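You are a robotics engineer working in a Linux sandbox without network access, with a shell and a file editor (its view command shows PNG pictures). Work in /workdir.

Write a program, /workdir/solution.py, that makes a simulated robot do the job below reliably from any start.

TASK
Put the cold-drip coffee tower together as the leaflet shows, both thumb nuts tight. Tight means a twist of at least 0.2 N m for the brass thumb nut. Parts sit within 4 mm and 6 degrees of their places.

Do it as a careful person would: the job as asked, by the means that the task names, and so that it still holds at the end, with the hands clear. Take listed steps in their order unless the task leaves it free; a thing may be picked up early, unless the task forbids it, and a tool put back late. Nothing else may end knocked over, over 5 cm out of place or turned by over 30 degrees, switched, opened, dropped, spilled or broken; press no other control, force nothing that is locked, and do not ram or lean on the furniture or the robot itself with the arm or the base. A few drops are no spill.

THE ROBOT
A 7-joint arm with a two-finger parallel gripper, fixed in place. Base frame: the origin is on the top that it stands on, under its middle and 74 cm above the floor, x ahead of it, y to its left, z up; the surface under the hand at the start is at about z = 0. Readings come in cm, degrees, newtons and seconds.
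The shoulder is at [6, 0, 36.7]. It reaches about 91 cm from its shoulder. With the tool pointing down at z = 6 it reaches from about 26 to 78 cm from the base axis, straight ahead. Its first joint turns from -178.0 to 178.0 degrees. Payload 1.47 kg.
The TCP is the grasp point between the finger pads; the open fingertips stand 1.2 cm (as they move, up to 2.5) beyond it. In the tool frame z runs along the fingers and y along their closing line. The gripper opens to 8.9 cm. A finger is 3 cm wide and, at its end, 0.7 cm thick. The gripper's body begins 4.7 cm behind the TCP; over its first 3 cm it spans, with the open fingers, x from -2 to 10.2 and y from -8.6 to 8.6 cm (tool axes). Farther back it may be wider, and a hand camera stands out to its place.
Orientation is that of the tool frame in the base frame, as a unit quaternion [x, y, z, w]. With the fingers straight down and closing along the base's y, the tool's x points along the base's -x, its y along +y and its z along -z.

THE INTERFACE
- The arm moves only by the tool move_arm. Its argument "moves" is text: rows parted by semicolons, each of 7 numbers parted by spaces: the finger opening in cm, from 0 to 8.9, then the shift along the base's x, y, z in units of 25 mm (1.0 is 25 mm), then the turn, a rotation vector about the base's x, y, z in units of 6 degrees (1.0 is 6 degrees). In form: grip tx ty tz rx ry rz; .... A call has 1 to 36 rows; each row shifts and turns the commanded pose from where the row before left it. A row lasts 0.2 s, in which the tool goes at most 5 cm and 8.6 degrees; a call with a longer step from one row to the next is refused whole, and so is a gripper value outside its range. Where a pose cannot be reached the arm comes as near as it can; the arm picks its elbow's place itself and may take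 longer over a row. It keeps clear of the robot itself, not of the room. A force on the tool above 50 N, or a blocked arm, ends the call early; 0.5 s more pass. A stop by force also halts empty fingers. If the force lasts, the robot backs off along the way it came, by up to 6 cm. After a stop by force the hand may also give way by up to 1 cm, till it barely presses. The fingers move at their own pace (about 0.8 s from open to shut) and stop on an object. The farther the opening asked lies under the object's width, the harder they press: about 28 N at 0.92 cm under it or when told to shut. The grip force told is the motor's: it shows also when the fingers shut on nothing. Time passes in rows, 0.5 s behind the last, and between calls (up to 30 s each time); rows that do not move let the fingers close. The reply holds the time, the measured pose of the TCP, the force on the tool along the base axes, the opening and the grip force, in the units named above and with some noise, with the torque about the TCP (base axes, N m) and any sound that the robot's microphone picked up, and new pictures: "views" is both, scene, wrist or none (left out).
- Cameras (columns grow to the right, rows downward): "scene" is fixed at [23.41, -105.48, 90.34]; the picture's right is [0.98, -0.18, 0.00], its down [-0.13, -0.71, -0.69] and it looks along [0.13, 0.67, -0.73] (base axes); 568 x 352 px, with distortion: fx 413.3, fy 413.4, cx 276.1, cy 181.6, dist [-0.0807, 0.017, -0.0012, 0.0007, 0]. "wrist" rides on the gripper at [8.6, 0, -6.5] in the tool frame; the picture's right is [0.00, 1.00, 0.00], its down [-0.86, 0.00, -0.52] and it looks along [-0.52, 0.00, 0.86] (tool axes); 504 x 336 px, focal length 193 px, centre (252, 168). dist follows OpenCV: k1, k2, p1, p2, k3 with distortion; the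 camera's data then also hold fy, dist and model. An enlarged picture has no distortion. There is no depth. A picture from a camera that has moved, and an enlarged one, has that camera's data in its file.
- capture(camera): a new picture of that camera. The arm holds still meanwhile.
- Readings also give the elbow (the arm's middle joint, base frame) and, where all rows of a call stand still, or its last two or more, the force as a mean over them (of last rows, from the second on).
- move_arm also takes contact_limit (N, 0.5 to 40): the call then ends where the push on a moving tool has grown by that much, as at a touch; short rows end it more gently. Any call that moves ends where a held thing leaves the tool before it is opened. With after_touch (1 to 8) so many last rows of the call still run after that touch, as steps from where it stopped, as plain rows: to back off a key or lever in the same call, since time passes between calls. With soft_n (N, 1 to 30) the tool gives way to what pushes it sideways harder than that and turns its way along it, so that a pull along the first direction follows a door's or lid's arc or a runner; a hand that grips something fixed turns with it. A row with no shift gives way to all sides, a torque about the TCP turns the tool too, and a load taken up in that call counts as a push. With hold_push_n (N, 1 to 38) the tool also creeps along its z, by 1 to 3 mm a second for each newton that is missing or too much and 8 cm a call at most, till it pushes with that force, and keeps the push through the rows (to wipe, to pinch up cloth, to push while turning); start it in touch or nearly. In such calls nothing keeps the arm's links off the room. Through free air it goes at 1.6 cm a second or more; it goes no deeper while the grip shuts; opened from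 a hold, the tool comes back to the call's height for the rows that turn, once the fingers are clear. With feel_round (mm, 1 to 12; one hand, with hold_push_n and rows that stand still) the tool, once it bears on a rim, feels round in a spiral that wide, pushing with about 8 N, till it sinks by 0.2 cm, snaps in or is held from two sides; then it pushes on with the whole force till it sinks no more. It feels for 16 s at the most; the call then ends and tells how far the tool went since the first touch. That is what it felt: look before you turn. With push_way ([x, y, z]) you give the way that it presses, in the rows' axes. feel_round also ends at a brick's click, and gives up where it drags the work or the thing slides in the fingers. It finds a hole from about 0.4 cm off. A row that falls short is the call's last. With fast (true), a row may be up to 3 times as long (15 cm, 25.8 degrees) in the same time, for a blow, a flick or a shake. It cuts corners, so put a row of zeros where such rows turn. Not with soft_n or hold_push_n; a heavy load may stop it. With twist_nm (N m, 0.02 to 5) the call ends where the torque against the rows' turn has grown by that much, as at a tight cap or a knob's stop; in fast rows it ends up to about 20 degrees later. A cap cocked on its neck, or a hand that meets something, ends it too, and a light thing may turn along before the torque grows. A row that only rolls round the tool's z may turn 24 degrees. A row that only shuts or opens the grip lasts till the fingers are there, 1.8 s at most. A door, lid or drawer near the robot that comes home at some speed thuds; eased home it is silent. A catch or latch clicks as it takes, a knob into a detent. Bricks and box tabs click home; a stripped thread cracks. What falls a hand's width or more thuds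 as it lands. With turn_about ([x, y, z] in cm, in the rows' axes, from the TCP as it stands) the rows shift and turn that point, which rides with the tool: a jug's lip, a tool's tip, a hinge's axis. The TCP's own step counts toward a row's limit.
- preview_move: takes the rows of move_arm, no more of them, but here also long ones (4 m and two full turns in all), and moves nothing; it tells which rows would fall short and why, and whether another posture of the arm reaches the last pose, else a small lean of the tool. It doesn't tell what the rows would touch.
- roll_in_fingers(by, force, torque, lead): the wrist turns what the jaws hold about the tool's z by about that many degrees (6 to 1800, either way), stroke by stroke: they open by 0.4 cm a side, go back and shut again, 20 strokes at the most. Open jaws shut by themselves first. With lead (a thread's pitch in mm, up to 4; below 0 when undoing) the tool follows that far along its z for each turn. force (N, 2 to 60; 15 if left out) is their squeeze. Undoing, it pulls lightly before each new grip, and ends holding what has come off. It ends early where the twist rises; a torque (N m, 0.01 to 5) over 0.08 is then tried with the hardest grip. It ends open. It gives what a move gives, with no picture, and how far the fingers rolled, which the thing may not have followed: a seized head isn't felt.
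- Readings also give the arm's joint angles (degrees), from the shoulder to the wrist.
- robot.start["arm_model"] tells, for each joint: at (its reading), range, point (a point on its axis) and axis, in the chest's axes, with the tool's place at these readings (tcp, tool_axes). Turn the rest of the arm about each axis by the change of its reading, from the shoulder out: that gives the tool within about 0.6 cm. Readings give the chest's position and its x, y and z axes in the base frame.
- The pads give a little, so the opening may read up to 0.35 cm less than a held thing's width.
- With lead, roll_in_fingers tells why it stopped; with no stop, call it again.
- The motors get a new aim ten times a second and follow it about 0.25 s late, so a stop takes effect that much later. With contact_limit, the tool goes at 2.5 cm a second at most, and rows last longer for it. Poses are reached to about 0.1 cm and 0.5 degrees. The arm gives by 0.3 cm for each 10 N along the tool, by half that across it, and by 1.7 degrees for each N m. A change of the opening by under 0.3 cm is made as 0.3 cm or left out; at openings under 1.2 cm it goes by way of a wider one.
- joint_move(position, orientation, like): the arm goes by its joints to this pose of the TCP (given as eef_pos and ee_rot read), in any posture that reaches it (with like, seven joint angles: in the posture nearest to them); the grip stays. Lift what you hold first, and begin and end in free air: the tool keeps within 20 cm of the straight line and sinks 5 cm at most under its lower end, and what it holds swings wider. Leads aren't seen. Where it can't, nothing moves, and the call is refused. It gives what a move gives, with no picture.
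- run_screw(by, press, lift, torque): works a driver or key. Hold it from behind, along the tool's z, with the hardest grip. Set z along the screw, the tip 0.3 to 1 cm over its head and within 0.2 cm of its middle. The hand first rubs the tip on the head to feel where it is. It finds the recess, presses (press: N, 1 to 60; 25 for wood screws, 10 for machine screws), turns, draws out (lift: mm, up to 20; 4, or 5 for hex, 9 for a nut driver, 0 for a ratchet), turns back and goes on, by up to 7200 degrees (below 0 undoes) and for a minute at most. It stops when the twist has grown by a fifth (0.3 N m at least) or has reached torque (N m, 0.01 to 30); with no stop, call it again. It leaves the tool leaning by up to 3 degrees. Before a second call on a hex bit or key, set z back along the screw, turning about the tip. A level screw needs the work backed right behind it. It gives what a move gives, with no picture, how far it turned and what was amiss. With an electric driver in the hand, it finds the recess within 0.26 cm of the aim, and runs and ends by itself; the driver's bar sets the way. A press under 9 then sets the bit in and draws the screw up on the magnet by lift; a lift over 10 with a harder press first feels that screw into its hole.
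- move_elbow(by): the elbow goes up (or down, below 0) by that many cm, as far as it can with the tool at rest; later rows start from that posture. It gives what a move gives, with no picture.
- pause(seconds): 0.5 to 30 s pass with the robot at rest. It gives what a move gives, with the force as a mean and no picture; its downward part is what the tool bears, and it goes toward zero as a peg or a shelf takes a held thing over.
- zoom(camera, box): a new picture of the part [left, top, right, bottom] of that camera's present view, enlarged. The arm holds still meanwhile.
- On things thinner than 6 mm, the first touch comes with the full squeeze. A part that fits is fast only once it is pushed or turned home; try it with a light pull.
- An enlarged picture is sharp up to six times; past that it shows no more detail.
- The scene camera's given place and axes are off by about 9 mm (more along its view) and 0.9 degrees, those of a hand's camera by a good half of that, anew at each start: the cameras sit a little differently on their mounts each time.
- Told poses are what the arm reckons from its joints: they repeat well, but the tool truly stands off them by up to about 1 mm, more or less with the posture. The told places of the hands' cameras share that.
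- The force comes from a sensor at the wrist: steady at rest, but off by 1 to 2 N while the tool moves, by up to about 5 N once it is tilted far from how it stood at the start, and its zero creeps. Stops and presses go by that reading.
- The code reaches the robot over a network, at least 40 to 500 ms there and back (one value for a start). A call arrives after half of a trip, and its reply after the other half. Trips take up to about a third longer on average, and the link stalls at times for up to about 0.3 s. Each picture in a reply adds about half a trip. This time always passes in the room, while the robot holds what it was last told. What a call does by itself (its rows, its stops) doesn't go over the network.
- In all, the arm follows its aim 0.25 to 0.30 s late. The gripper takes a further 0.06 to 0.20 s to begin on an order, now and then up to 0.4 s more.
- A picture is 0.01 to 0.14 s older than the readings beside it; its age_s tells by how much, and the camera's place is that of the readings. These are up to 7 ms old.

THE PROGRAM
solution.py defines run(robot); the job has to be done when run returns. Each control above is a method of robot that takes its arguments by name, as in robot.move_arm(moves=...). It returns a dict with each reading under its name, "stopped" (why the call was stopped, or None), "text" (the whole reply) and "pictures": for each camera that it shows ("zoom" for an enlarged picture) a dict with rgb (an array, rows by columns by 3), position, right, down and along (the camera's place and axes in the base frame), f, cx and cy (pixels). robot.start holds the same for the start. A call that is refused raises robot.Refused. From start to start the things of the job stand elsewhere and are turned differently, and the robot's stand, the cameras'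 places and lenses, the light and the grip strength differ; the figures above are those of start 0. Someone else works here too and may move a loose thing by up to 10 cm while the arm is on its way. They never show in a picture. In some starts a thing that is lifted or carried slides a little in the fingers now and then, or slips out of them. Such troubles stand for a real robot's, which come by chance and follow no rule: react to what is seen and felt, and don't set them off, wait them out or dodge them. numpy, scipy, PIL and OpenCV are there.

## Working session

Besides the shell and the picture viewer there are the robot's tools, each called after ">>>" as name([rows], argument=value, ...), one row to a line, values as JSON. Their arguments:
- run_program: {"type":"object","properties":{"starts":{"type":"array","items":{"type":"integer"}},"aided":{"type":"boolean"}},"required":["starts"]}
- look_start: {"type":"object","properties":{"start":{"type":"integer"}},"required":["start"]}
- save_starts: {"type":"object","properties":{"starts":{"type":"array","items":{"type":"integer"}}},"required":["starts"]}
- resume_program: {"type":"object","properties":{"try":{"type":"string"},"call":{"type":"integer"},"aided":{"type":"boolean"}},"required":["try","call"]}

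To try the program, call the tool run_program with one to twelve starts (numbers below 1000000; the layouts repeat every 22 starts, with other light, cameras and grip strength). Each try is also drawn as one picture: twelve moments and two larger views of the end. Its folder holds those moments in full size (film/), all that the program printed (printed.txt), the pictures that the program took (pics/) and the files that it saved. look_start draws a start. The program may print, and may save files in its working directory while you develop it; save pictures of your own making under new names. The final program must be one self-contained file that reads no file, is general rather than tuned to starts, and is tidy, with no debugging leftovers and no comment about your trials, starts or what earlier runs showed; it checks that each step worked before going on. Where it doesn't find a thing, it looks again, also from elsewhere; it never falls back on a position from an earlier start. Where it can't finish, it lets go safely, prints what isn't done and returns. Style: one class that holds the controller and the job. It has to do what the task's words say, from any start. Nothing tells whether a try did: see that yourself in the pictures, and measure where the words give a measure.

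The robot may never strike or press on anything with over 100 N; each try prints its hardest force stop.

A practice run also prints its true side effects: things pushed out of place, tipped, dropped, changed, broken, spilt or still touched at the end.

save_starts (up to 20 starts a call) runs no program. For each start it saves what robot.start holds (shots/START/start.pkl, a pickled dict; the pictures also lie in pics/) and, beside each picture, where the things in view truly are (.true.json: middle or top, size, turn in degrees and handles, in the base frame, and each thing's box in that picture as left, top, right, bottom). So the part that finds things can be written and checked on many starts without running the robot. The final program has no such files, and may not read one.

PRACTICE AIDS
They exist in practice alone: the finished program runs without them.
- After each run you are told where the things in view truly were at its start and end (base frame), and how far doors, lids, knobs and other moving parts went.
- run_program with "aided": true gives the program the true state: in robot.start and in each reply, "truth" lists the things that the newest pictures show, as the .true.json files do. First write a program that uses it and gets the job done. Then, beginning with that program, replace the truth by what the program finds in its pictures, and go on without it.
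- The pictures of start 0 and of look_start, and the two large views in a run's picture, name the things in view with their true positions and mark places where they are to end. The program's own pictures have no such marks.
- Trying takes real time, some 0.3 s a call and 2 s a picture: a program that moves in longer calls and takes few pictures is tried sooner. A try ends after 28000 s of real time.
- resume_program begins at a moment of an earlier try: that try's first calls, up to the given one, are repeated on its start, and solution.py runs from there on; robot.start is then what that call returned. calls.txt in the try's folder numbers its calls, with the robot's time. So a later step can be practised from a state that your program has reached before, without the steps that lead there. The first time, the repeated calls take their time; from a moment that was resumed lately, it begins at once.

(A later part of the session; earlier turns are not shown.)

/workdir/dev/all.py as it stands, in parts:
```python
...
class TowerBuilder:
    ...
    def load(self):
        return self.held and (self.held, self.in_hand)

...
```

>>> run_program(starts=[85,87,88,89,90,91,92,93,94,95,96,97])

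```text
start 85: the program ran to its end; ended at 1393 s after 642 calls; force stops 0; side effects: none; picture: runs/049_start85/film.png
truly, at the start (base frame, cm): coffee tower stand middle [40.8, 25.3, 12.1], turned -77.0 degrees; clear beaker middle [62.5, 31.1, 3.4], turned 87.0 degrees; dark shelf middle [69.4, 9.1, 0.7], turned -7.0 degrees; amber grounds cup middle [60.3, 20.2, 3.7], turned 147.0 degrees; coffee filter middle [77.5, 36.9, 3.0], turned -87.0 degrees; pale shelf middle [23.0, 8.7, 0.7], turned -179.0 degrees; blue water tank middle [47.6, 3.8, 4.6], turned -86.0 degrees; wooden tank lid middle [24.1, 21.7, 1.0], turned -122.0 degrees; brass drip valve middle [25.4, 36.2, 0.7], turned -4.0 degrees; brass thumb nut middle [74.0, 18.8, 0.8], turned 175.0 degrees; brass thumb nut middle [54.1, 5.8, 0.8], turned 75.0 degrees; wooden valve holder middle [17.0, 34.5, 2.0], turned -175.0 degrees
truly, at the end (base frame, cm): coffee tower stand middle [40.8, 25.3, 12.1], turned -77.0 degrees; clear beaker middle [40.8, 25.3, 5.8], turned 129.0 degrees; dark shelf middle [40.9, 25.4, 12.1], turned 103.0 degrees; amber grounds cup middle [40.8, 25.4, 13.9], turned -170.0 degrees; coffee filter middle [41.0, 25.4, 16.2], turned -109.0 degrees; pale shelf middle [40.9, 25.3, 22.1], turned -78.0 degrees; blue water tank middle [40.8, 25.4, 24.8], turned -56.0 degrees; wooden tank lid middle [40.8, 25.4, 29.7], turned 89.0 degrees; brass drip valve middle [40.8, 25.3, 27.8], turned -123.0 degrees; brass thumb nut middle [42.3, 18.7, 23.6], turned 142.0 degrees; brass thumb nut middle [39.3, 32.0, 23.6], turned 76.0 degrees
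Trying again: the dark shelf can't be put in its seat as it is held.
The tower is together and both nuts are tight.

start 87: the program ran to its end; ended at 1640 s after 770 calls; force stops 0; side effects: none; picture: runs/049_start87/film.png
truly, at the start (base frame, cm): coffee tower stand middle [43.4, -9.4, 12.1], turned 136.0 degrees; clear beaker middle [77.3, -33.5, 3.4], turned -89.0 degrees; dark shelf middle [57.7, -26.0, 0.7], turned 136.0 degrees; amber grounds cup middle [76.0, -18.0, 3.7], turned -98.0 degrees; coffee filter middle [53.5, 1.4, 3.0], turned 83.0 degrees; pale shelf middle [30.4, -20.3, 0.7], turned 130.0 degrees; blue water tank middle [43.3, 10.2, 4.6], turned 94.0 degrees; wooden tank lid middle [30.2, 14.4, 1.0], turned 124.0 degrees; brass drip valve middle [28.3, -1.6, 0.7], turned -72.0 degrees; brass thumb nut middle [65.5, -21.1, 0.8], turned -19.0 degrees; brass thumb nut middle [25.2, 29.3, 0.8], turned 38.0 degrees; leaflet middle [56.4, -48.1, 13.3], turned 129.0 degrees
truly, at the end (base frame, cm): coffee tower stand middle [43.4, -9.5, 12.1], turned 136.0 degrees; clear beaker middle [43.3, -9.5, 5.8], turned -60.0 degrees; dark shelf middle [43.4, -9.4, 12.1], turned 136.0 degrees; amber grounds cup middle [43.4, -9.4, 13.9], turned -95.0 degrees; pale shelf middle [43.5, -9.4, 22.1], turned 136.0 degrees; blue water tank middle [43.4, -9.5, 24.8], turned 74.0 degrees; wooden tank lid middle [43.4, -9.5, 29.7], turned -142.0 degrees; brass drip valve middle [43.4, -9.4, 27.8], turned -37.0 degrees; brass thumb nut middle [48.3, -14.2, 23.6], turned -13.0 degrees
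Trying again: the dark shelf can't be put in its seat as it is held.
Trying again: the pale shelf slipped out of the fingers.
Trying again: the nut 2 slipped out of the fingers.
The tower is together and both nuts are tight.

start 88: the program ran to its end; ended at 1644 s after 749 calls; force stops 0; side effects: none; picture: runs/049_start88/film.png
truly, at the start (base frame, cm): coffee tower stand middle [44.1, -34.7, 12.1], turned -40.0 degrees; clear beaker middle [20.6, -28.3, 3.4], turned -139.0 degrees; dark shelf middle [24.4, -8.8, 0.7], turned 6.0 degrees; amber grounds cup middle [26.2, -40.3, 3.7], turned 59.0 degrees; coffee filter middle [34.4, -43.2, 3.0], turned 123.0 degrees; pale shelf middle [64.7, -45.8, 0.7], turned -26.0 degrees; blue water tank middle [37.3, -53.7, 4.6], turned 146.0 degrees; wooden tank lid middle [54.1, -51.5, 1.0], turned -138.0 degrees; brass drip valve middle [58.2, -63.3, 0.7], turned 170.0 degrees; brass thumb nut middle [29.5, -47.0, 0.8], turned 146.0 degrees; brass thumb nut middle [57.7, -31.0, 0.8], turned 131.0 degrees; wooden valve holder middle [48.4, -61.9, 2.0], turned -40.0 degrees
truly, at the end (base frame, cm): coffee tower stand middle [44.2, -34.7, 12.1], turned -40.0 degrees; clear beaker middle [44.1, -34.8, 5.8], turned -105.0 degrees; dark shelf middle [44.2, -34.7, 12.1], turned -40.0 degrees; amber grounds cup middle [44.1, -34.7, 13.9], turned 74.0 degrees; coffee filter middle [44.1, -34.7, 16.2], turned 143.0 degrees; pale shelf middle [44.1, -34.7, 22.1], turned -41.0 degrees; blue water tank middle [44.2, -34.8, 24.8], turned 170.0 degrees; wooden tank lid middle [44.2, -34.7, 29.7], turned 121.0 degrees; brass drip valve middle [44.2, -34.7, 27.8], turned 161.0 degrees; brass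 thumb nut middle [49.3, -39.1, 23.6], turned 88.0 degrees; brass thumb nut middle [39.0, -30.3, 23.6], turned 168.0 degrees
Trying again: the beaker slipped out of the fingers.
Trying again: the cup slipped out of the fingers.
Trying again: the valve slipped out of the fingers.
The tower is together and both nuts are tight.

start 89: the program ran to its end; ended at 1430 s after 694 calls; force stops 0; side effects: none; picture: runs/049_start89/film.png
truly, at the start (base frame, cm): coffee tower stand middle [46.7, 30.4, 12.1], turned 100.0 degrees; clear beaker middle [73.4, 31.3, 3.4], turned 146.0 degrees; dark shelf middle [74.6, 17.6, 0.7], turned 161.0 degrees; amber grounds cup middle [59.9, 14.6, 3.7], turned 46.0 degrees; coffee filter middle [59.1, 39.6, 3.0], turned -9.0 degrees; pale shelf middle [26.4, 11.7, 0.7], turned -150.0 degrees; blue water tank middle [26.6, 29.0, 4.6], turned -23.0 degrees; wooden tank lid middle [32.2, 39.4, 1.0], turned -142.0 degrees; brass drip valve middle [9.4, 34.0, 0.7], turned 155.0 degrees; brass thumb nut middle [45.2, 15.3, 0.8], turned -45.0 degrees; brass thumb nut middle [61.9, 26.1, 0.8], turned 93.0 degrees; wooden valve holder middle [22.0, 39.5, 2.0], turned -175.0 degrees
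truly, at the end (base frame, cm): coffee tower stand middle [46.7, 30.4, 12.1], turned 100.0 degrees; clear beaker middle [46.7, 30.4, 5.8], turned -139.0 degrees; dark shelf middle [46.8, 30.4, 12.1], turned -80.0 degrees; amber grounds cup middle [46.8, 30.4, 13.9], turned 98.0 degrees; pale shelf middle [46.8, 30.4, 22.1], turned -80.0 degrees; blue water tank middle [46.7, 30.4, 24.8], turned -43.0 degrees; wooden tank lid middle [46.8, 30.4, 29.7], turned -113.0 degrees; brass drip valve middle [46.7, 30.4, 27.9], turned 13.0 degrees; brass thumb nut middle [45.6, 37.1, 23.6], turned -127.0 degrees; brass thumb nut middle [47.9, 23.7, 23.6], turned -26.0 degrees
Trying again: the lid slipped out of the fingers.
The tower is together and both nuts are tight.

start 90: the program ran to its end; ended at 1623 s after 665 calls; force stops 0; side effects: none; picture: runs/049_start90/film.png
truly, at the start (base frame, cm): coffee tower stand middle [24.4, -37.9, 12.1], turned 87.0 degrees; clear beaker middle [36.2, -53.9, 3.4], turned -82.0 degrees; dark shelf middle [24.9, -60.3, 0.7], turned -85.0 degrees; amber grounds cup middle [37.3, -67.0, 3.7], turned 143.0 degrees; coffee filter middle [27.3, -79.0, 3.0], turned 153.0 degrees; pale shelf middle [31.0, -16.1, 0.7], turned 93.0 degrees; blue water tank middle [9.5, -38.0, 4.6], turned -91.0 degrees; wooden tank lid middle [40.8, -4.1, 1.0], turned 76.0 degrees; brass drip valve middle [11.5, -27.5, 0.7], turned 125.0 degrees; brass thumb nut middle [37.9, -33.4, 0.8], turned -13.0 degrees; brass thumb nut middle [35.8, 5.1, 0.8], turned -21.0 degrees; wooden valve holder middle [39.5, -12.0, 2.0], turned 95.0 degrees
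truly, at the end (base frame, cm): coffee tower stand middle [24.4, -37.9, 12.1], turned 86.0 degrees; clear beaker middle [24.4, -38.0, 5.8], turned -79.0 degrees; dark shelf middle [24.3, -37.9, 12.1], turned -94.0 degrees; amber grounds cup middle [24.4, -37.9, 13.9], turned 145.0 degrees; coffee filter middle [24.4, -37.9, 16.2], turned 47.0 degrees; pale shelf middle [24.4, -37.9, 22.1], turned -94.0 degrees; blue water tank middle [24.4, -37.9, 24.8], turned -77.0 degrees; wooden tank lid middle [24.4, -37.8, 29.7], turned 53.0 degrees; brass drip valve middle [24.3, -37.8, 27.8], turned 161.0 degrees; brass thumb nut middle [23.9, -44.7, 23.6], turned -66.0 degrees; brass thumb nut middle [24.8, -31.1, 23.6], turned -11.0 degrees
The tower is together and both nuts are tight.

start 91: the program ran to its end; ended at 1360 s after 670 calls; force stops 0; side effects: none; picture: runs/049_start91/film.png
truly, at the start (base frame, cm): coffee tower stand middle [43.1, 20.4, 12.1], turned 81.0 degrees; clear beaker middle [36.7, 37.4, 3.4], turned 44.0 degrees; dark shelf middle [77.1, 24.2, 0.7], turned -155.0 degrees; amber grounds cup middle [81.0, 37.1, 3.7], turned 122.0 degrees; coffee filter middle [67.0, 37.1, 3.0], turned -89.0 degrees; pale shelf middle [22.5, 8.8, 0.7], turned -180.0 degrees; blue water tank middle [55.4, 40.6, 4.6], turned -72.0 degrees; wooden tank lid middle [25.7, 21.3, 1.0], turned -137.0 degrees; brass drip valve middle [26.9, 45.0, 2.7], turned 158.0 degrees; brass thumb nut middle [58.5, 22.0, 0.8], turned -96.0 degrees; brass thumb nut middle [64.3, 31.0, 0.8], turned 177.0 degrees; wooden valve holder middle [25.6, 39.8, 2.0], turned -178.0 degrees
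truly, at the end (base frame, cm): coffee tower stand middle [43.0, 20.4, 12.1], turned 81.0 degrees; clear beaker middle [43.0, 20.4, 5.8], turned 41.0 degrees; dark shelf middle [43.0, 20.4, 12.1], turned -99.0 degrees; amber grounds cup middle [43.0, 20.3, 13.9], turned -73.0 degrees; coffee filter middle [43.2, 20.3, 16.2], turned -103.0 degrees; pale shelf middle [43.1, 20.3, 22.1], turned -99.0 degrees; blue water tank middle [43.1, 20.4, 24.8], turned -75.0 degrees; wooden tank lid middle [43.2, 20.3, 29.7], turned 89.0 degrees; brass drip valve middle [43.1, 20.4, 27.8], turned 120.0 degrees; brass thumb nut middle [44.0, 27.1, 23.6], turned -106.0 degrees; brass thumb nut middle [42.0, 13.7, 23.6], turned 156.0 degrees
The tower is together and both nuts are tight.

start 92: the program ran to its end; ended at 1574 s after 630 calls; force stops 0; side effects: none; picture: runs/049_start92/film.png
truly, at the start (base frame, cm): coffee tower stand middle [45.9, -15.2, 12.1], turned -125.0 degrees; clear beaker middle [74.8, -28.7, 3.4], turned 51.0 degrees; dark shelf middle [59.9, -42.6, 0.7], turned 60.0 degrees; amber grounds cup middle [66.1, -17.5, 3.7], turned 72.0 degrees; coffee filter middle [51.7, -37.5, 3.0], turned 78.0 degrees; pale shelf middle [25.6, -15.3, 0.7], turned -120.0 degrees; blue water tank middle [39.4, -2.1, 4.6], turned -41.0 degrees; wooden tank lid middle [25.4, 3.4, 1.0], turned 147.0 degrees; brass drip valve middle [41.9, 9.7, 0.7], turned -19.0 degrees; brass thumb nut middle [39.3, -35.4, 0.8], turned 91.0 degrees; brass thumb nut middle [50.3, 3.0, 0.8], turned -108.0 degrees; leaflet middle [38.5, -57.3, 13.3], turned 128.0 degrees; wooden valve holder middle [36.4, 12.4, 2.0], turned 140.0 degrees
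truly, at the end (base frame, cm): coffee tower stand middle [45.8, -15.2, 12.1], turned -126.0 degrees; clear beaker middle [45.8, -15.1, 5.8], turned 93.0 degrees; dark shelf middle [45.9, -15.2, 12.1], turned -125.0 degrees; amber grounds cup middle [45.8, -15.2, 13.9], turned 102.0 degrees; pale shelf middle [45.8, -15.2, 22.1], turned 55.0 degrees; blue water tank middle [45.9, -15.2, 24.8], turned 169.0 degrees; wooden tank lid middle [45.8, -15.2, 29.7], turned -110.0 degrees; brass drip valve middle [45.8, -15.2, 27.8], turned -152.0 degrees; brass thumb nut middle [49.8, -9.7, 23.6], turned 56.0 degrees; brass thumb nut middle [41.9, -20.7, 23.6], turned -144.0 degrees
The tower is together and both nuts are tight.

start 93: the program ran to its end; ended at 1432 s after 649 calls; force stops 0; side effects: none; picture: runs/049_start93/film.png
truly, at the start (base frame, cm): coffee tower stand middle [44.4, -18.5, 12.1], turned -40.0 degrees; clear beaker middle [60.3, -13.2, 3.4], turned 36.0 degrees; dark shelf middle [67.7, -41.4, 0.7], turned 110.0 degrees; amber grounds cup middle [76.6, -21.6, 3.7], turned 116.0 degrees; coffee filter middle [54.6, 0.6, 3.0], turned -117.0 degrees; pale shelf middle [21.9, 2.0, 0.7], turned 118.0 degrees; blue water tank middle [48.4, 4.3, 4.6], turned 45.0 degrees; wooden tank lid middle [26.1, 18.9, 1.0], turned -145.0 degrees; brass drip valve middle [45.7, -3.2, 0.8], turned 88.0 degrees; brass thumb nut middle [52.1, -10.9, 0.8], turned 164.0 degrees; brass thumb nut middle [67.0, -8.8, 0.8], turned -111.0 degrees; wooden valve holder middle [37.6, 4.1, 2.0], turned 131.0 degrees; leaflet middle [53.2, -58.6, 13.3], turned 141.0 degrees
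truly, at the end (base frame, cm): coffee tower stand middle [44.4, -18.5, 12.1], turned -40.0 degrees; clear beaker middle [44.3, -18.5, 5.8], turned 45.0 degrees; dark shelf middle [44.4, -18.5, 12.1], turned 140.0 degrees; amber grounds cup middle [44.4, -18.6, 13.9], turned 136.0 degrees; pale shelf middle [44.3, -18.5, 22.1], turned -39.0 degrees; blue water tank middle [44.4, -18.6, 24.8], turned 17.0 degrees; wooden tank lid middle [44.4, -18.5, 29.7], turned -113.0 degrees; brass drip valve middle [44.5, -18.5, 27.8], turned -63.0 degrees; brass thumb nut middle [49.6, -22.8, 23.6], turned 95.0 degrees
The tower is together and both nuts are tight.

start 94: the program ran to its end; ended at 1360 s after 601 calls; force stops 0; side effects: none; picture: runs/049_start94/film.png
truly, at the start (base frame, cm): coffee tower stand middle [39.2, -6.0, 12.1], turned 135.0 degrees; clear beaker middle [55.1, -13.4, 3.4], turned -49.0 degrees; dark shelf middle [55.0, -33.2, 0.7], turned -54.0 degrees; amber grounds cup middle [66.0, -22.1, 3.7], turned -108.0 degrees; coffee filter middle [63.7, -6.8, 3.0], turned 19.0 degrees; pale shelf middle [25.9, 12.7, 0.7], turned 105.0 degrees; blue water tank middle [27.6, 32.2, 4.6], turned -47.0 degrees; wooden tank lid middle [16.0, 25.6, 1.0], turned -17.0 degrees; brass drip valve middle [25.6, -15.3, 0.7], turned 10.0 degrees; brass thumb nut middle [53.4, -0.3, 0.8], turned 18.0 degrees; brass thumb nut middle [36.9, 16.7, 0.8], turned -26.0 degrees; leaflet middle [41.6, -51.6, 13.3], turned 145.0 degrees
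truly, at the end (base frame, cm): coffee tower stand middle [39.3, -6.0, 12.1], turned 135.0 degrees; clear beaker middle [39.3, -6.1, 5.8], turned -46.0 degrees; dark shelf middle [39.3, -6.1, 12.1], turned -44.0 degrees; amber grounds cup middle [39.3, -6.0, 13.9], turned -44.0 degrees; pale shelf middle [39.3, -6.1, 22.1], turned 135.0 degrees; blue water tank middle [39.3, -6.0, 24.8], turned -56.0 degrees; wooden tank lid middle [39.3, -6.1, 29.7], turned -29.0 degrees; brass drip valve middle [39.2, -6.0, 27.8], turned -84.0 degrees; brass thumb nut middle [34.4, -1.2, 23.6], turned 5.0 degrees; brass thumb nut middle [44.1, -10.8, 23.6], turned -33.0 degrees
The tower is together and both nuts are tight.

start 95: the program ran to its end; ended at 1584 s after 730 calls; force stops 0; side effects: none; picture: runs/049_start95/film.png
truly, at the start (base frame, cm): coffee tower stand middle [48.3, -17.4, 12.1], turned 131.0 degrees; clear beaker middle [40.0, -35.9, 3.4], turned 29.0 degrees; dark shelf middle [75.1, -32.3, 0.7], turned 20.0 degrees; amber grounds cup middle [67.8, -18.0, 3.7], turned 139.0 degrees; coffee filter middle [72.3, -10.5, 3.0], turned 173.0 degrees; pale shelf middle [36.2, 2.4, 0.7], turned 133.0 degrees; blue water tank middle [60.9, -7.4, 4.6], turned -110.0 degrees; wooden tank lid middle [52.2, 1.6, 1.0], turned -42.0 degrees; brass drip valve middle [30.2, 17.3, 0.7], turned 84.0 degrees; brass thumb nut middle [47.1, -31.7, 0.8], turned -83.0 degrees; brass thumb nut middle [32.4, -20.3, 0.8], turned 114.0 degrees; wooden valve holder middle [43.5, 12.4, 2.0], turned 140.0 degrees
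truly, at the end (base frame, cm): coffee tower stand middle [48.2, -17.4, 12.1], turned 131.0 degrees; clear beaker middle [48.2, -17.4, 5.8], turned 51.0 degrees; dark shelf middle [48.2, -17.4, 12.1], turned -49.0 degrees; amber grounds cup middle [48.1, -17.4, 13.9], turned -122.0 degrees; pale shelf middle [48.3, -17.4, 22.1], turned 130.0 degrees; blue water tank middle [48.3, -17.4, 24.8], turned -124.0 degrees; wooden tank lid middle [48.3, -17.4, 29.7], turned -31.0 degrees; brass drip valve middle [48.3, -17.5, 27.8], turned 126.0 degrees; brass thumb nut middle [52.7, -22.5, 23.6], turned -151.0 degrees
Trying again: the cup slipped out of the fingers.
Trying again: the valve slipped out of the fingers.
The tower is together and both nuts are tight.

start 96: the program ran to its end; ended at 1578 s after 747 calls; force stops 0; side effects: none; picture: runs/049_start96/film.png
truly, at the start (base frame, cm): coffee tower stand middle [41.7, 23.5, 12.1], turned 89.0 degrees; clear beaker middle [55.2, 14.4, 3.4], turned -53.0 degrees; dark shelf middle [71.8, 18.2, 0.7], turned -15.0 degrees; amber grounds cup middle [81.5, 29.1, 3.7], turned 118.0 degrees; coffee filter middle [70.6, 28.5, 3.0], turned -118.0 degrees; pale shelf middle [22.2, 15.0, 0.7], turned 165.0 degrees; blue water tank middle [55.8, 27.3, 4.6], turned -80.0 degrees; wooden tank lid middle [26.2, 29.7, 1.0], turned -114.0 degrees; brass drip valve middle [14.0, 30.3, 0.7], turned -44.0 degrees; brass thumb nut middle [51.7, 38.8, 0.8], turned -84.0 degrees; brass thumb nut middle [39.3, 41.7, 0.8], turned 87.0 degrees; leaflet middle [77.1, -5.4, 13.3], turned -177.0 degrees
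truly, at the end (base frame, cm): coffee tower stand middle [41.7, 23.5, 12.1], turned 89.0 degrees; clear beaker middle [41.7, 23.5, 5.8], turned -32.0 degrees; dark shelf middle [41.7, 23.5, 12.1], turned 89.0 degrees; amber grounds cup middle [41.8, 23.5, 13.9], turned -116.0 degrees; coffee filter middle [41.9, 23.5, 16.2], turned -101.0 degrees; pale shelf middle [41.8, 23.5, 22.1], turned -91.0 degrees; blue water tank middle [41.7, 23.6, 24.8], turned -99.0 degrees; wooden tank lid middle [41.8, 23.6, 29.7], turned -97.0 degrees; brass drip valve middle [41.7, 23.6, 27.8], turned -165.0 degrees; brass thumb nut middle [41.6, 16.7, 23.6], turned 0.0 degrees; brass thumb nut middle [41.8, 30.3, 23.6], turned 75.0 degrees
Trying again: the pale shelf slipped out of the fingers.
Trying again: the tank slipped out of the fingers.
The tower is together and both nuts are tight.

start 97: the program ran to its end; ended at 1328 s after 620 calls; force stops 0; side effects: none; picture: runs/049_start97/film.png
truly, at the start (base frame, cm): coffee tower stand middle [45.6, 26.0, 12.1], turned -176.0 degrees; clear beaker middle [84.6, 26.3, 3.4], turned -32.0 degrees; dark shelf middle [65.4, 20.4, 0.7], turned -53.0 degrees; amber grounds cup middle [72.5, 37.1, 3.7], turned 24.0 degrees; coffee filter middle [47.5, 40.2, 3.0], turned 13.0 degrees; pale shelf middle [22.9, 24.1, 0.7], turned 178.0 degrees; blue water tank middle [33.6, 44.7, 4.6], turned 3.0 degrees; wooden tank lid middle [10.4, 40.8, 1.0], turned 23.0 degrees; brass drip valve middle [26.3, 34.8, 0.7], turned 131.0 degrees; brass thumb nut middle [41.4, 14.1, 0.8], turned 41.0 degrees; brass thumb nut middle [50.5, 12.3, 0.8], turned -30.0 degrees
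truly, at the end (base frame, cm): coffee tower stand middle [45.6, 26.0, 12.1], turned -176.0 degrees; clear beaker middle [45.6, 26.0, 5.8], turned -100.0 degrees; dark shelf middle [45.6, 26.0, 12.1], turned 4.0 degrees; amber grounds cup middle [45.6, 26.0, 13.9], turned -14.0 degrees; coffee filter middle [45.6, 25.9, 16.2], turned -7.0 degrees; pale shelf middle [45.6, 26.0, 22.1], turned -176.0 degrees; blue water tank middle [45.6, 26.0, 24.8], turned -5.0 degrees; wooden tank lid middle [45.7, 26.0, 29.7], turned -33.0 degrees; brass drip valve middle [45.6, 26.0, 27.8], turned 1.0 degrees; brass thumb nut middle [52.4, 26.4, 23.6], turned 16.0 degrees; brass thumb nut middle [38.8, 25.5, 23.6], turned -68.0 degrees
The tower is together and both nuts are tight.
```

```bash
cd /workdir; ls runs/049_start87; head -3 runs/049_start87/calls.txt | cut -c1-200; grep roll runs/049_start87/calls.txt | tail -n 3 | cut -c1-260; ls runs/049_start87/pics | tail -n 4; grep roll_in runs/048_start73/raw.txt | tail -n 3 | cut -c1-700
```

```text
calls.txt
film
film.png
pics
printed.txt
solution.py
1 1.9 s move_arm
2 5.6 s move_arm
3 9.3 s move_arm
604 1318.0 s roll_in_fingers
607 1336.8 s roll_in_fingers
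610 1345.6 s roll_in_fingers
821_zoom.json
821_zoom.png
827_zoom.json
827_zoom.png
486 roll_in_fingers {'by': 90, 'lead': 1.25, 'torque': 0.23} {'time': 1104.7, 'eef_pos': [43.85, -12.14, 25.86], 'contact_force': [0.5, 0.2, -1.3], 'moment': [-0.03, 0.07, 0.0], 'gripper_width': 3.96, 'gripper_force': 0.1, 'joint angles': [-12.7, -8.5, -5.1, 138.1, -0.7, 50.5, 41.0]} time: 1104.7
489 roll_in_fingers {'by': 90, 'lead': 1.25, 'torque': 0.23} {'time': 1121.5, 'eef_pos': [43.9, -12.15, 25.84], 'contact_force': [0.7, 0.3, -1.0], 'moment': [-0.04, 0.11, 0.0], 'gripper_width': 3.96, 'gripper_force': 0.1, 'joint angles': [-6.7, -8.5, -10.8, 138.0, -2.3, 50.5, -38.0], 'stopped': 'the twist at the wrist rose to the torque asked for'} time: 1121.5
492 roll_in_fingers {'by': 45, 'lead': 1.25, 'force': 60, 'torque': 0.4} {'time': 1130.8, 'eef_pos': [43.92, -12.2, 25.8], 'contact_force': [0.4, 0.3, -1.3], 'moment': [-0.04, 0.06, 0.0], 'gripper_width': 4.08, 'gripper_force': 0.0, 'joint angles': [-11.0, -8.5, -6.6, 138.3, -1.4, 50.1, 19.3]} time: 1130.8
```

```bash
cd /workdir; grep -A14 "^489 roll_in\|^492 roll_in" runs/048_start73/raw.txt | grep -v "^\(eef\|ee_\|contact\|joint\|elbow\|chest\|gripper\|time\|[0-9]\)" | cut -c1-260; for d in runs/048_*; do echo -n "${d:14}: "; grep "^[0-9]* roll_in" $d/raw.txt | awk '{t=($0 ~ /rose to the torque/); if ($0 ~ /torque.: 0.4/) {printf "%d%s/%s ", n, (last?"T":"-"), (t?"T":($0 ~ /stopped/?"s":"-")); n=0} else {n++; last=t}}'; echo -n "| "; done; echo; cat > /tmp/t.py <<'E'
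import glob,json,sys,re
import numpy as np
from PIL import Image,ImageDraw
stands={87:(43.4,-9.5),89:(46.7,30.4),92:(45.8,-15.2),93:(44.4,-18.5),94:(39.3,-6.0),95:(48.2,-17.4)}
print(json.load(open(sorted(glob.glob('/workdir/runs/049_start87/pics/*zoom.json'))[-1])))
E
python3 /tmp/t.py | cut -c1-400
```

```text
mean force: [0.58, 0.27, -1.08]
moment: [-0.04, 0.11, 0.0]
fingers rolled: 2.0
strokes: 2
stopped: the twist at the wrist rose to the torque asked for
--
mean force: [0.43, 0.25, -1.26]
moment: [-0.04, 0.06, 0.0]
fingers rolled: 45.0
strokes: 1
103: 25T/- 25T/- | 73: 25T/- 25T/- | 75: 25T/- 25T/- | 76: 25T/- 25T/- | 77: 25T/- 25T/- | 78: 25T/- 25T/- | 79: 25T/- 25T/- | 80: 25T/- 25T/- | 82: 25T/- 25T/- | 83: 25T/- 25T/- | 84: 25T/- 25T/- | 86: 25T/- 25T/- | 
{'position': [52.98, -4.53, 34.78], 'right': [0.4645, -0.8856, -0.0017], 'down': [0.2212, 0.1142, 0.9686], 'along': [-0.8575, -0.4502, 0.2489], 'f': 599.8, 'cx': 245.8, 'cy': 522.7, 'age_s': 0.124}
```

```bash
cd /workdir; cat > /tmp/t.py <<'E'
import glob,json,sys,re
import numpy as np
from PIL import Image,ImageDraw
stands={87:(43.4,-9.5,136),89:(46.7,30.4,100),92:(45.8,-15.2,-126),93:(44.4,-18.5,-40),94:(39.3,-6.0,135),95:(48.2,-17.4,131)}
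out=Image.new('RGB',(6*240,3*160))
for i,(s,(x,y,a)) in enumerate(stands.items()):
    u=np.array([np.cos(np.radians(a)),np.sin(np.radians(a)),0])
    for j,(p,size) in enumerate([(np.array([x,y,16.2]),(4,16)),(np.array([x,y,23.6])+6.8*u,(3,9)),(np.array([x,y,23.6])-6.8*u,(3,9))]):
        best=None
        for f in sorted(glob.glob(f'/workdir/runs/049_start{s}/pics/*zoom.json')):
            c=json.load(open(f)); d=p-c['position']; z=d@c['along']
            if z<1: continue
            px=np.array([c['cx']+c['f']*(d@c['right'])/z,c['cy']+c['f']*(d@c['down'])/z]); w=504*z/c['f']
            if np.abs(px-[252,168]).max()*z/c['f']<1.3 and size[0]<w<size[1] and (j or c['position'][2]>20 and z<22) and (j or best is None or int(f.split('/')[-1][:3])<int(best.split('/')[-1][:3])+25): best=f
        if best:
            im=Image.open(best[:-4]+'png').resize((240,160)); ImageDraw.Draw(im).text((3,3),f"{s} {best.split('/')[-1][:3]}",fill=(255,0,255)); out.paste(im,(i*240,j*160))
out.save('/workdir/v/a.png')
E
python3 /tmp/t.py
```

```text
(no output)
```

View /workdir/v/a.png

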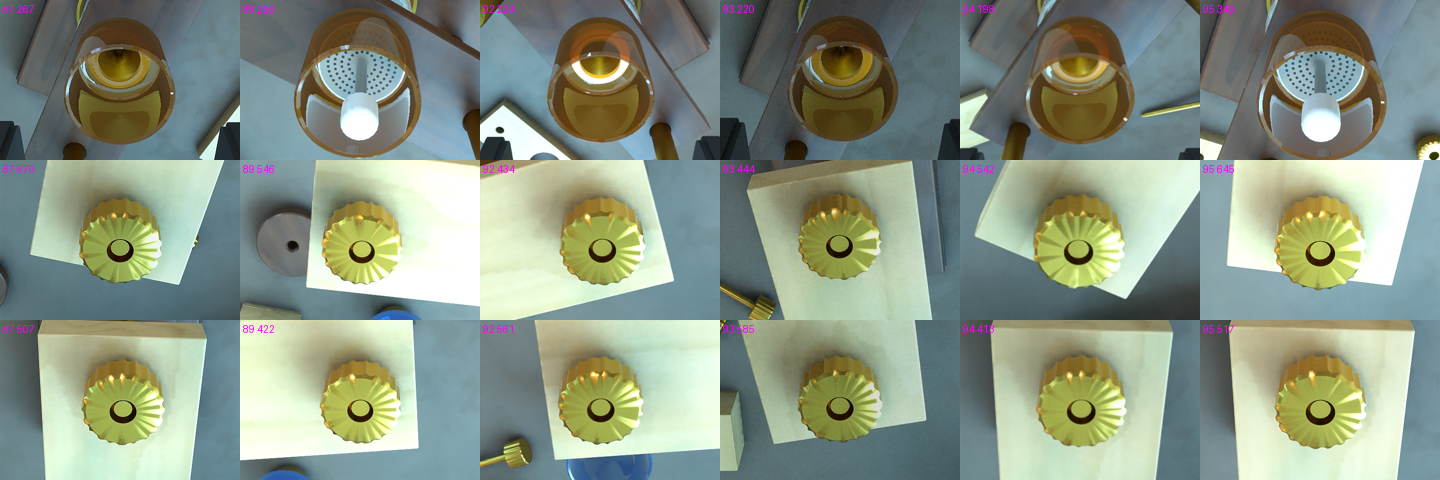

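```bash
cd /workdir; python3 - <<'E'
import glob,json
import numpy as np
from PIL import Image,ImageDraw
stands={87:(43.4,-9.5),92:(45.8,-15.2),93:(44.4,-18.5),94:(39.3,-6.0)}
out=Image.new('RGB',(6*210,4*140))
for i,(s,(x,y)) in enumerate(stands.items()):
    fs=[]
    for f in sorted(glob.glob(f'/workdir/runs/049_start{s}/pics/*zoom.json')):
        c=json.load(open(f)); d=np.array([x,y,16.2])-c['position']; z=d@c['along']
        if z<1: continue
        px=np.array([c['cx']+c['f']*(d@c['right'])/z,c['cy']+c['f']*(d@c['down'])/z]); w=504*z/c['f']
        if np.abs(px-[252,168]).max()*z/c['f']<1.6 and 4<w<16 and z<24: fs.append(f)
    for j,f in enumerate(fs[:6]):
        im=Image.open(f[:-4]+'png').resize((210,140)); ImageDraw.Draw(im).text((3,3),f"{s} {f.split('/')[-1][:3]}",fill=(255,0,255)); out.paste(im,(j*210,i*140))
out.save('/workdir/v/a.png')
E
```

```text
(no output)
```

View /workdir/v/a.png

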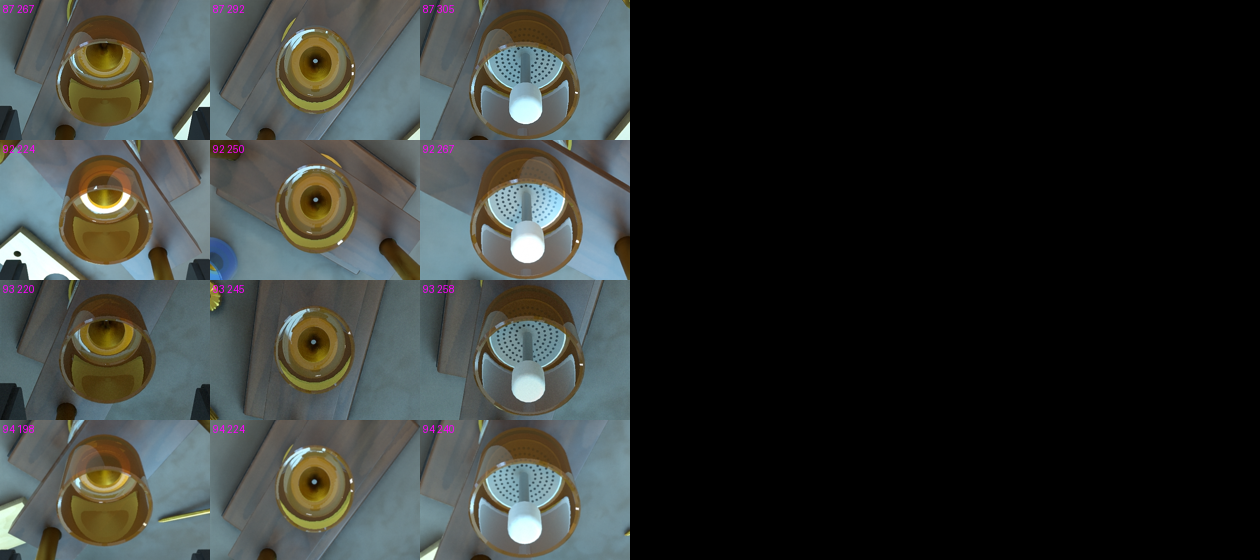

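```bash
cd /workdir; cmp solution.py runs/049_start97/solution.py && echo same; grep -c "^class " solution.py; grep -n "^class \|^import\|^from" solution.py; cat runs/049_*/printed.txt | grep -c slipped; grep -l slipped runs/049_*/printed.txt | wc -l; for d in runs/049_*; do echo -n "$(grep -c roll_in $d/calls.txt) "; done; echo
```

```text
same
2
8:import contextlib
9:import functools
10:import itertools
11:from types import SimpleNamespace as Record
13:import cv2
14:import numpy as np
15:from scipy import ndimage
16:from scipy.spatial import ConvexHull, cKDTree
17:from scipy.spatial.transform import Rotation
601:class Trouble(Exception):
605:class TowerBuilder:
10
5
52 52 52 52 52 52 52 52 52 52 52 52 
```

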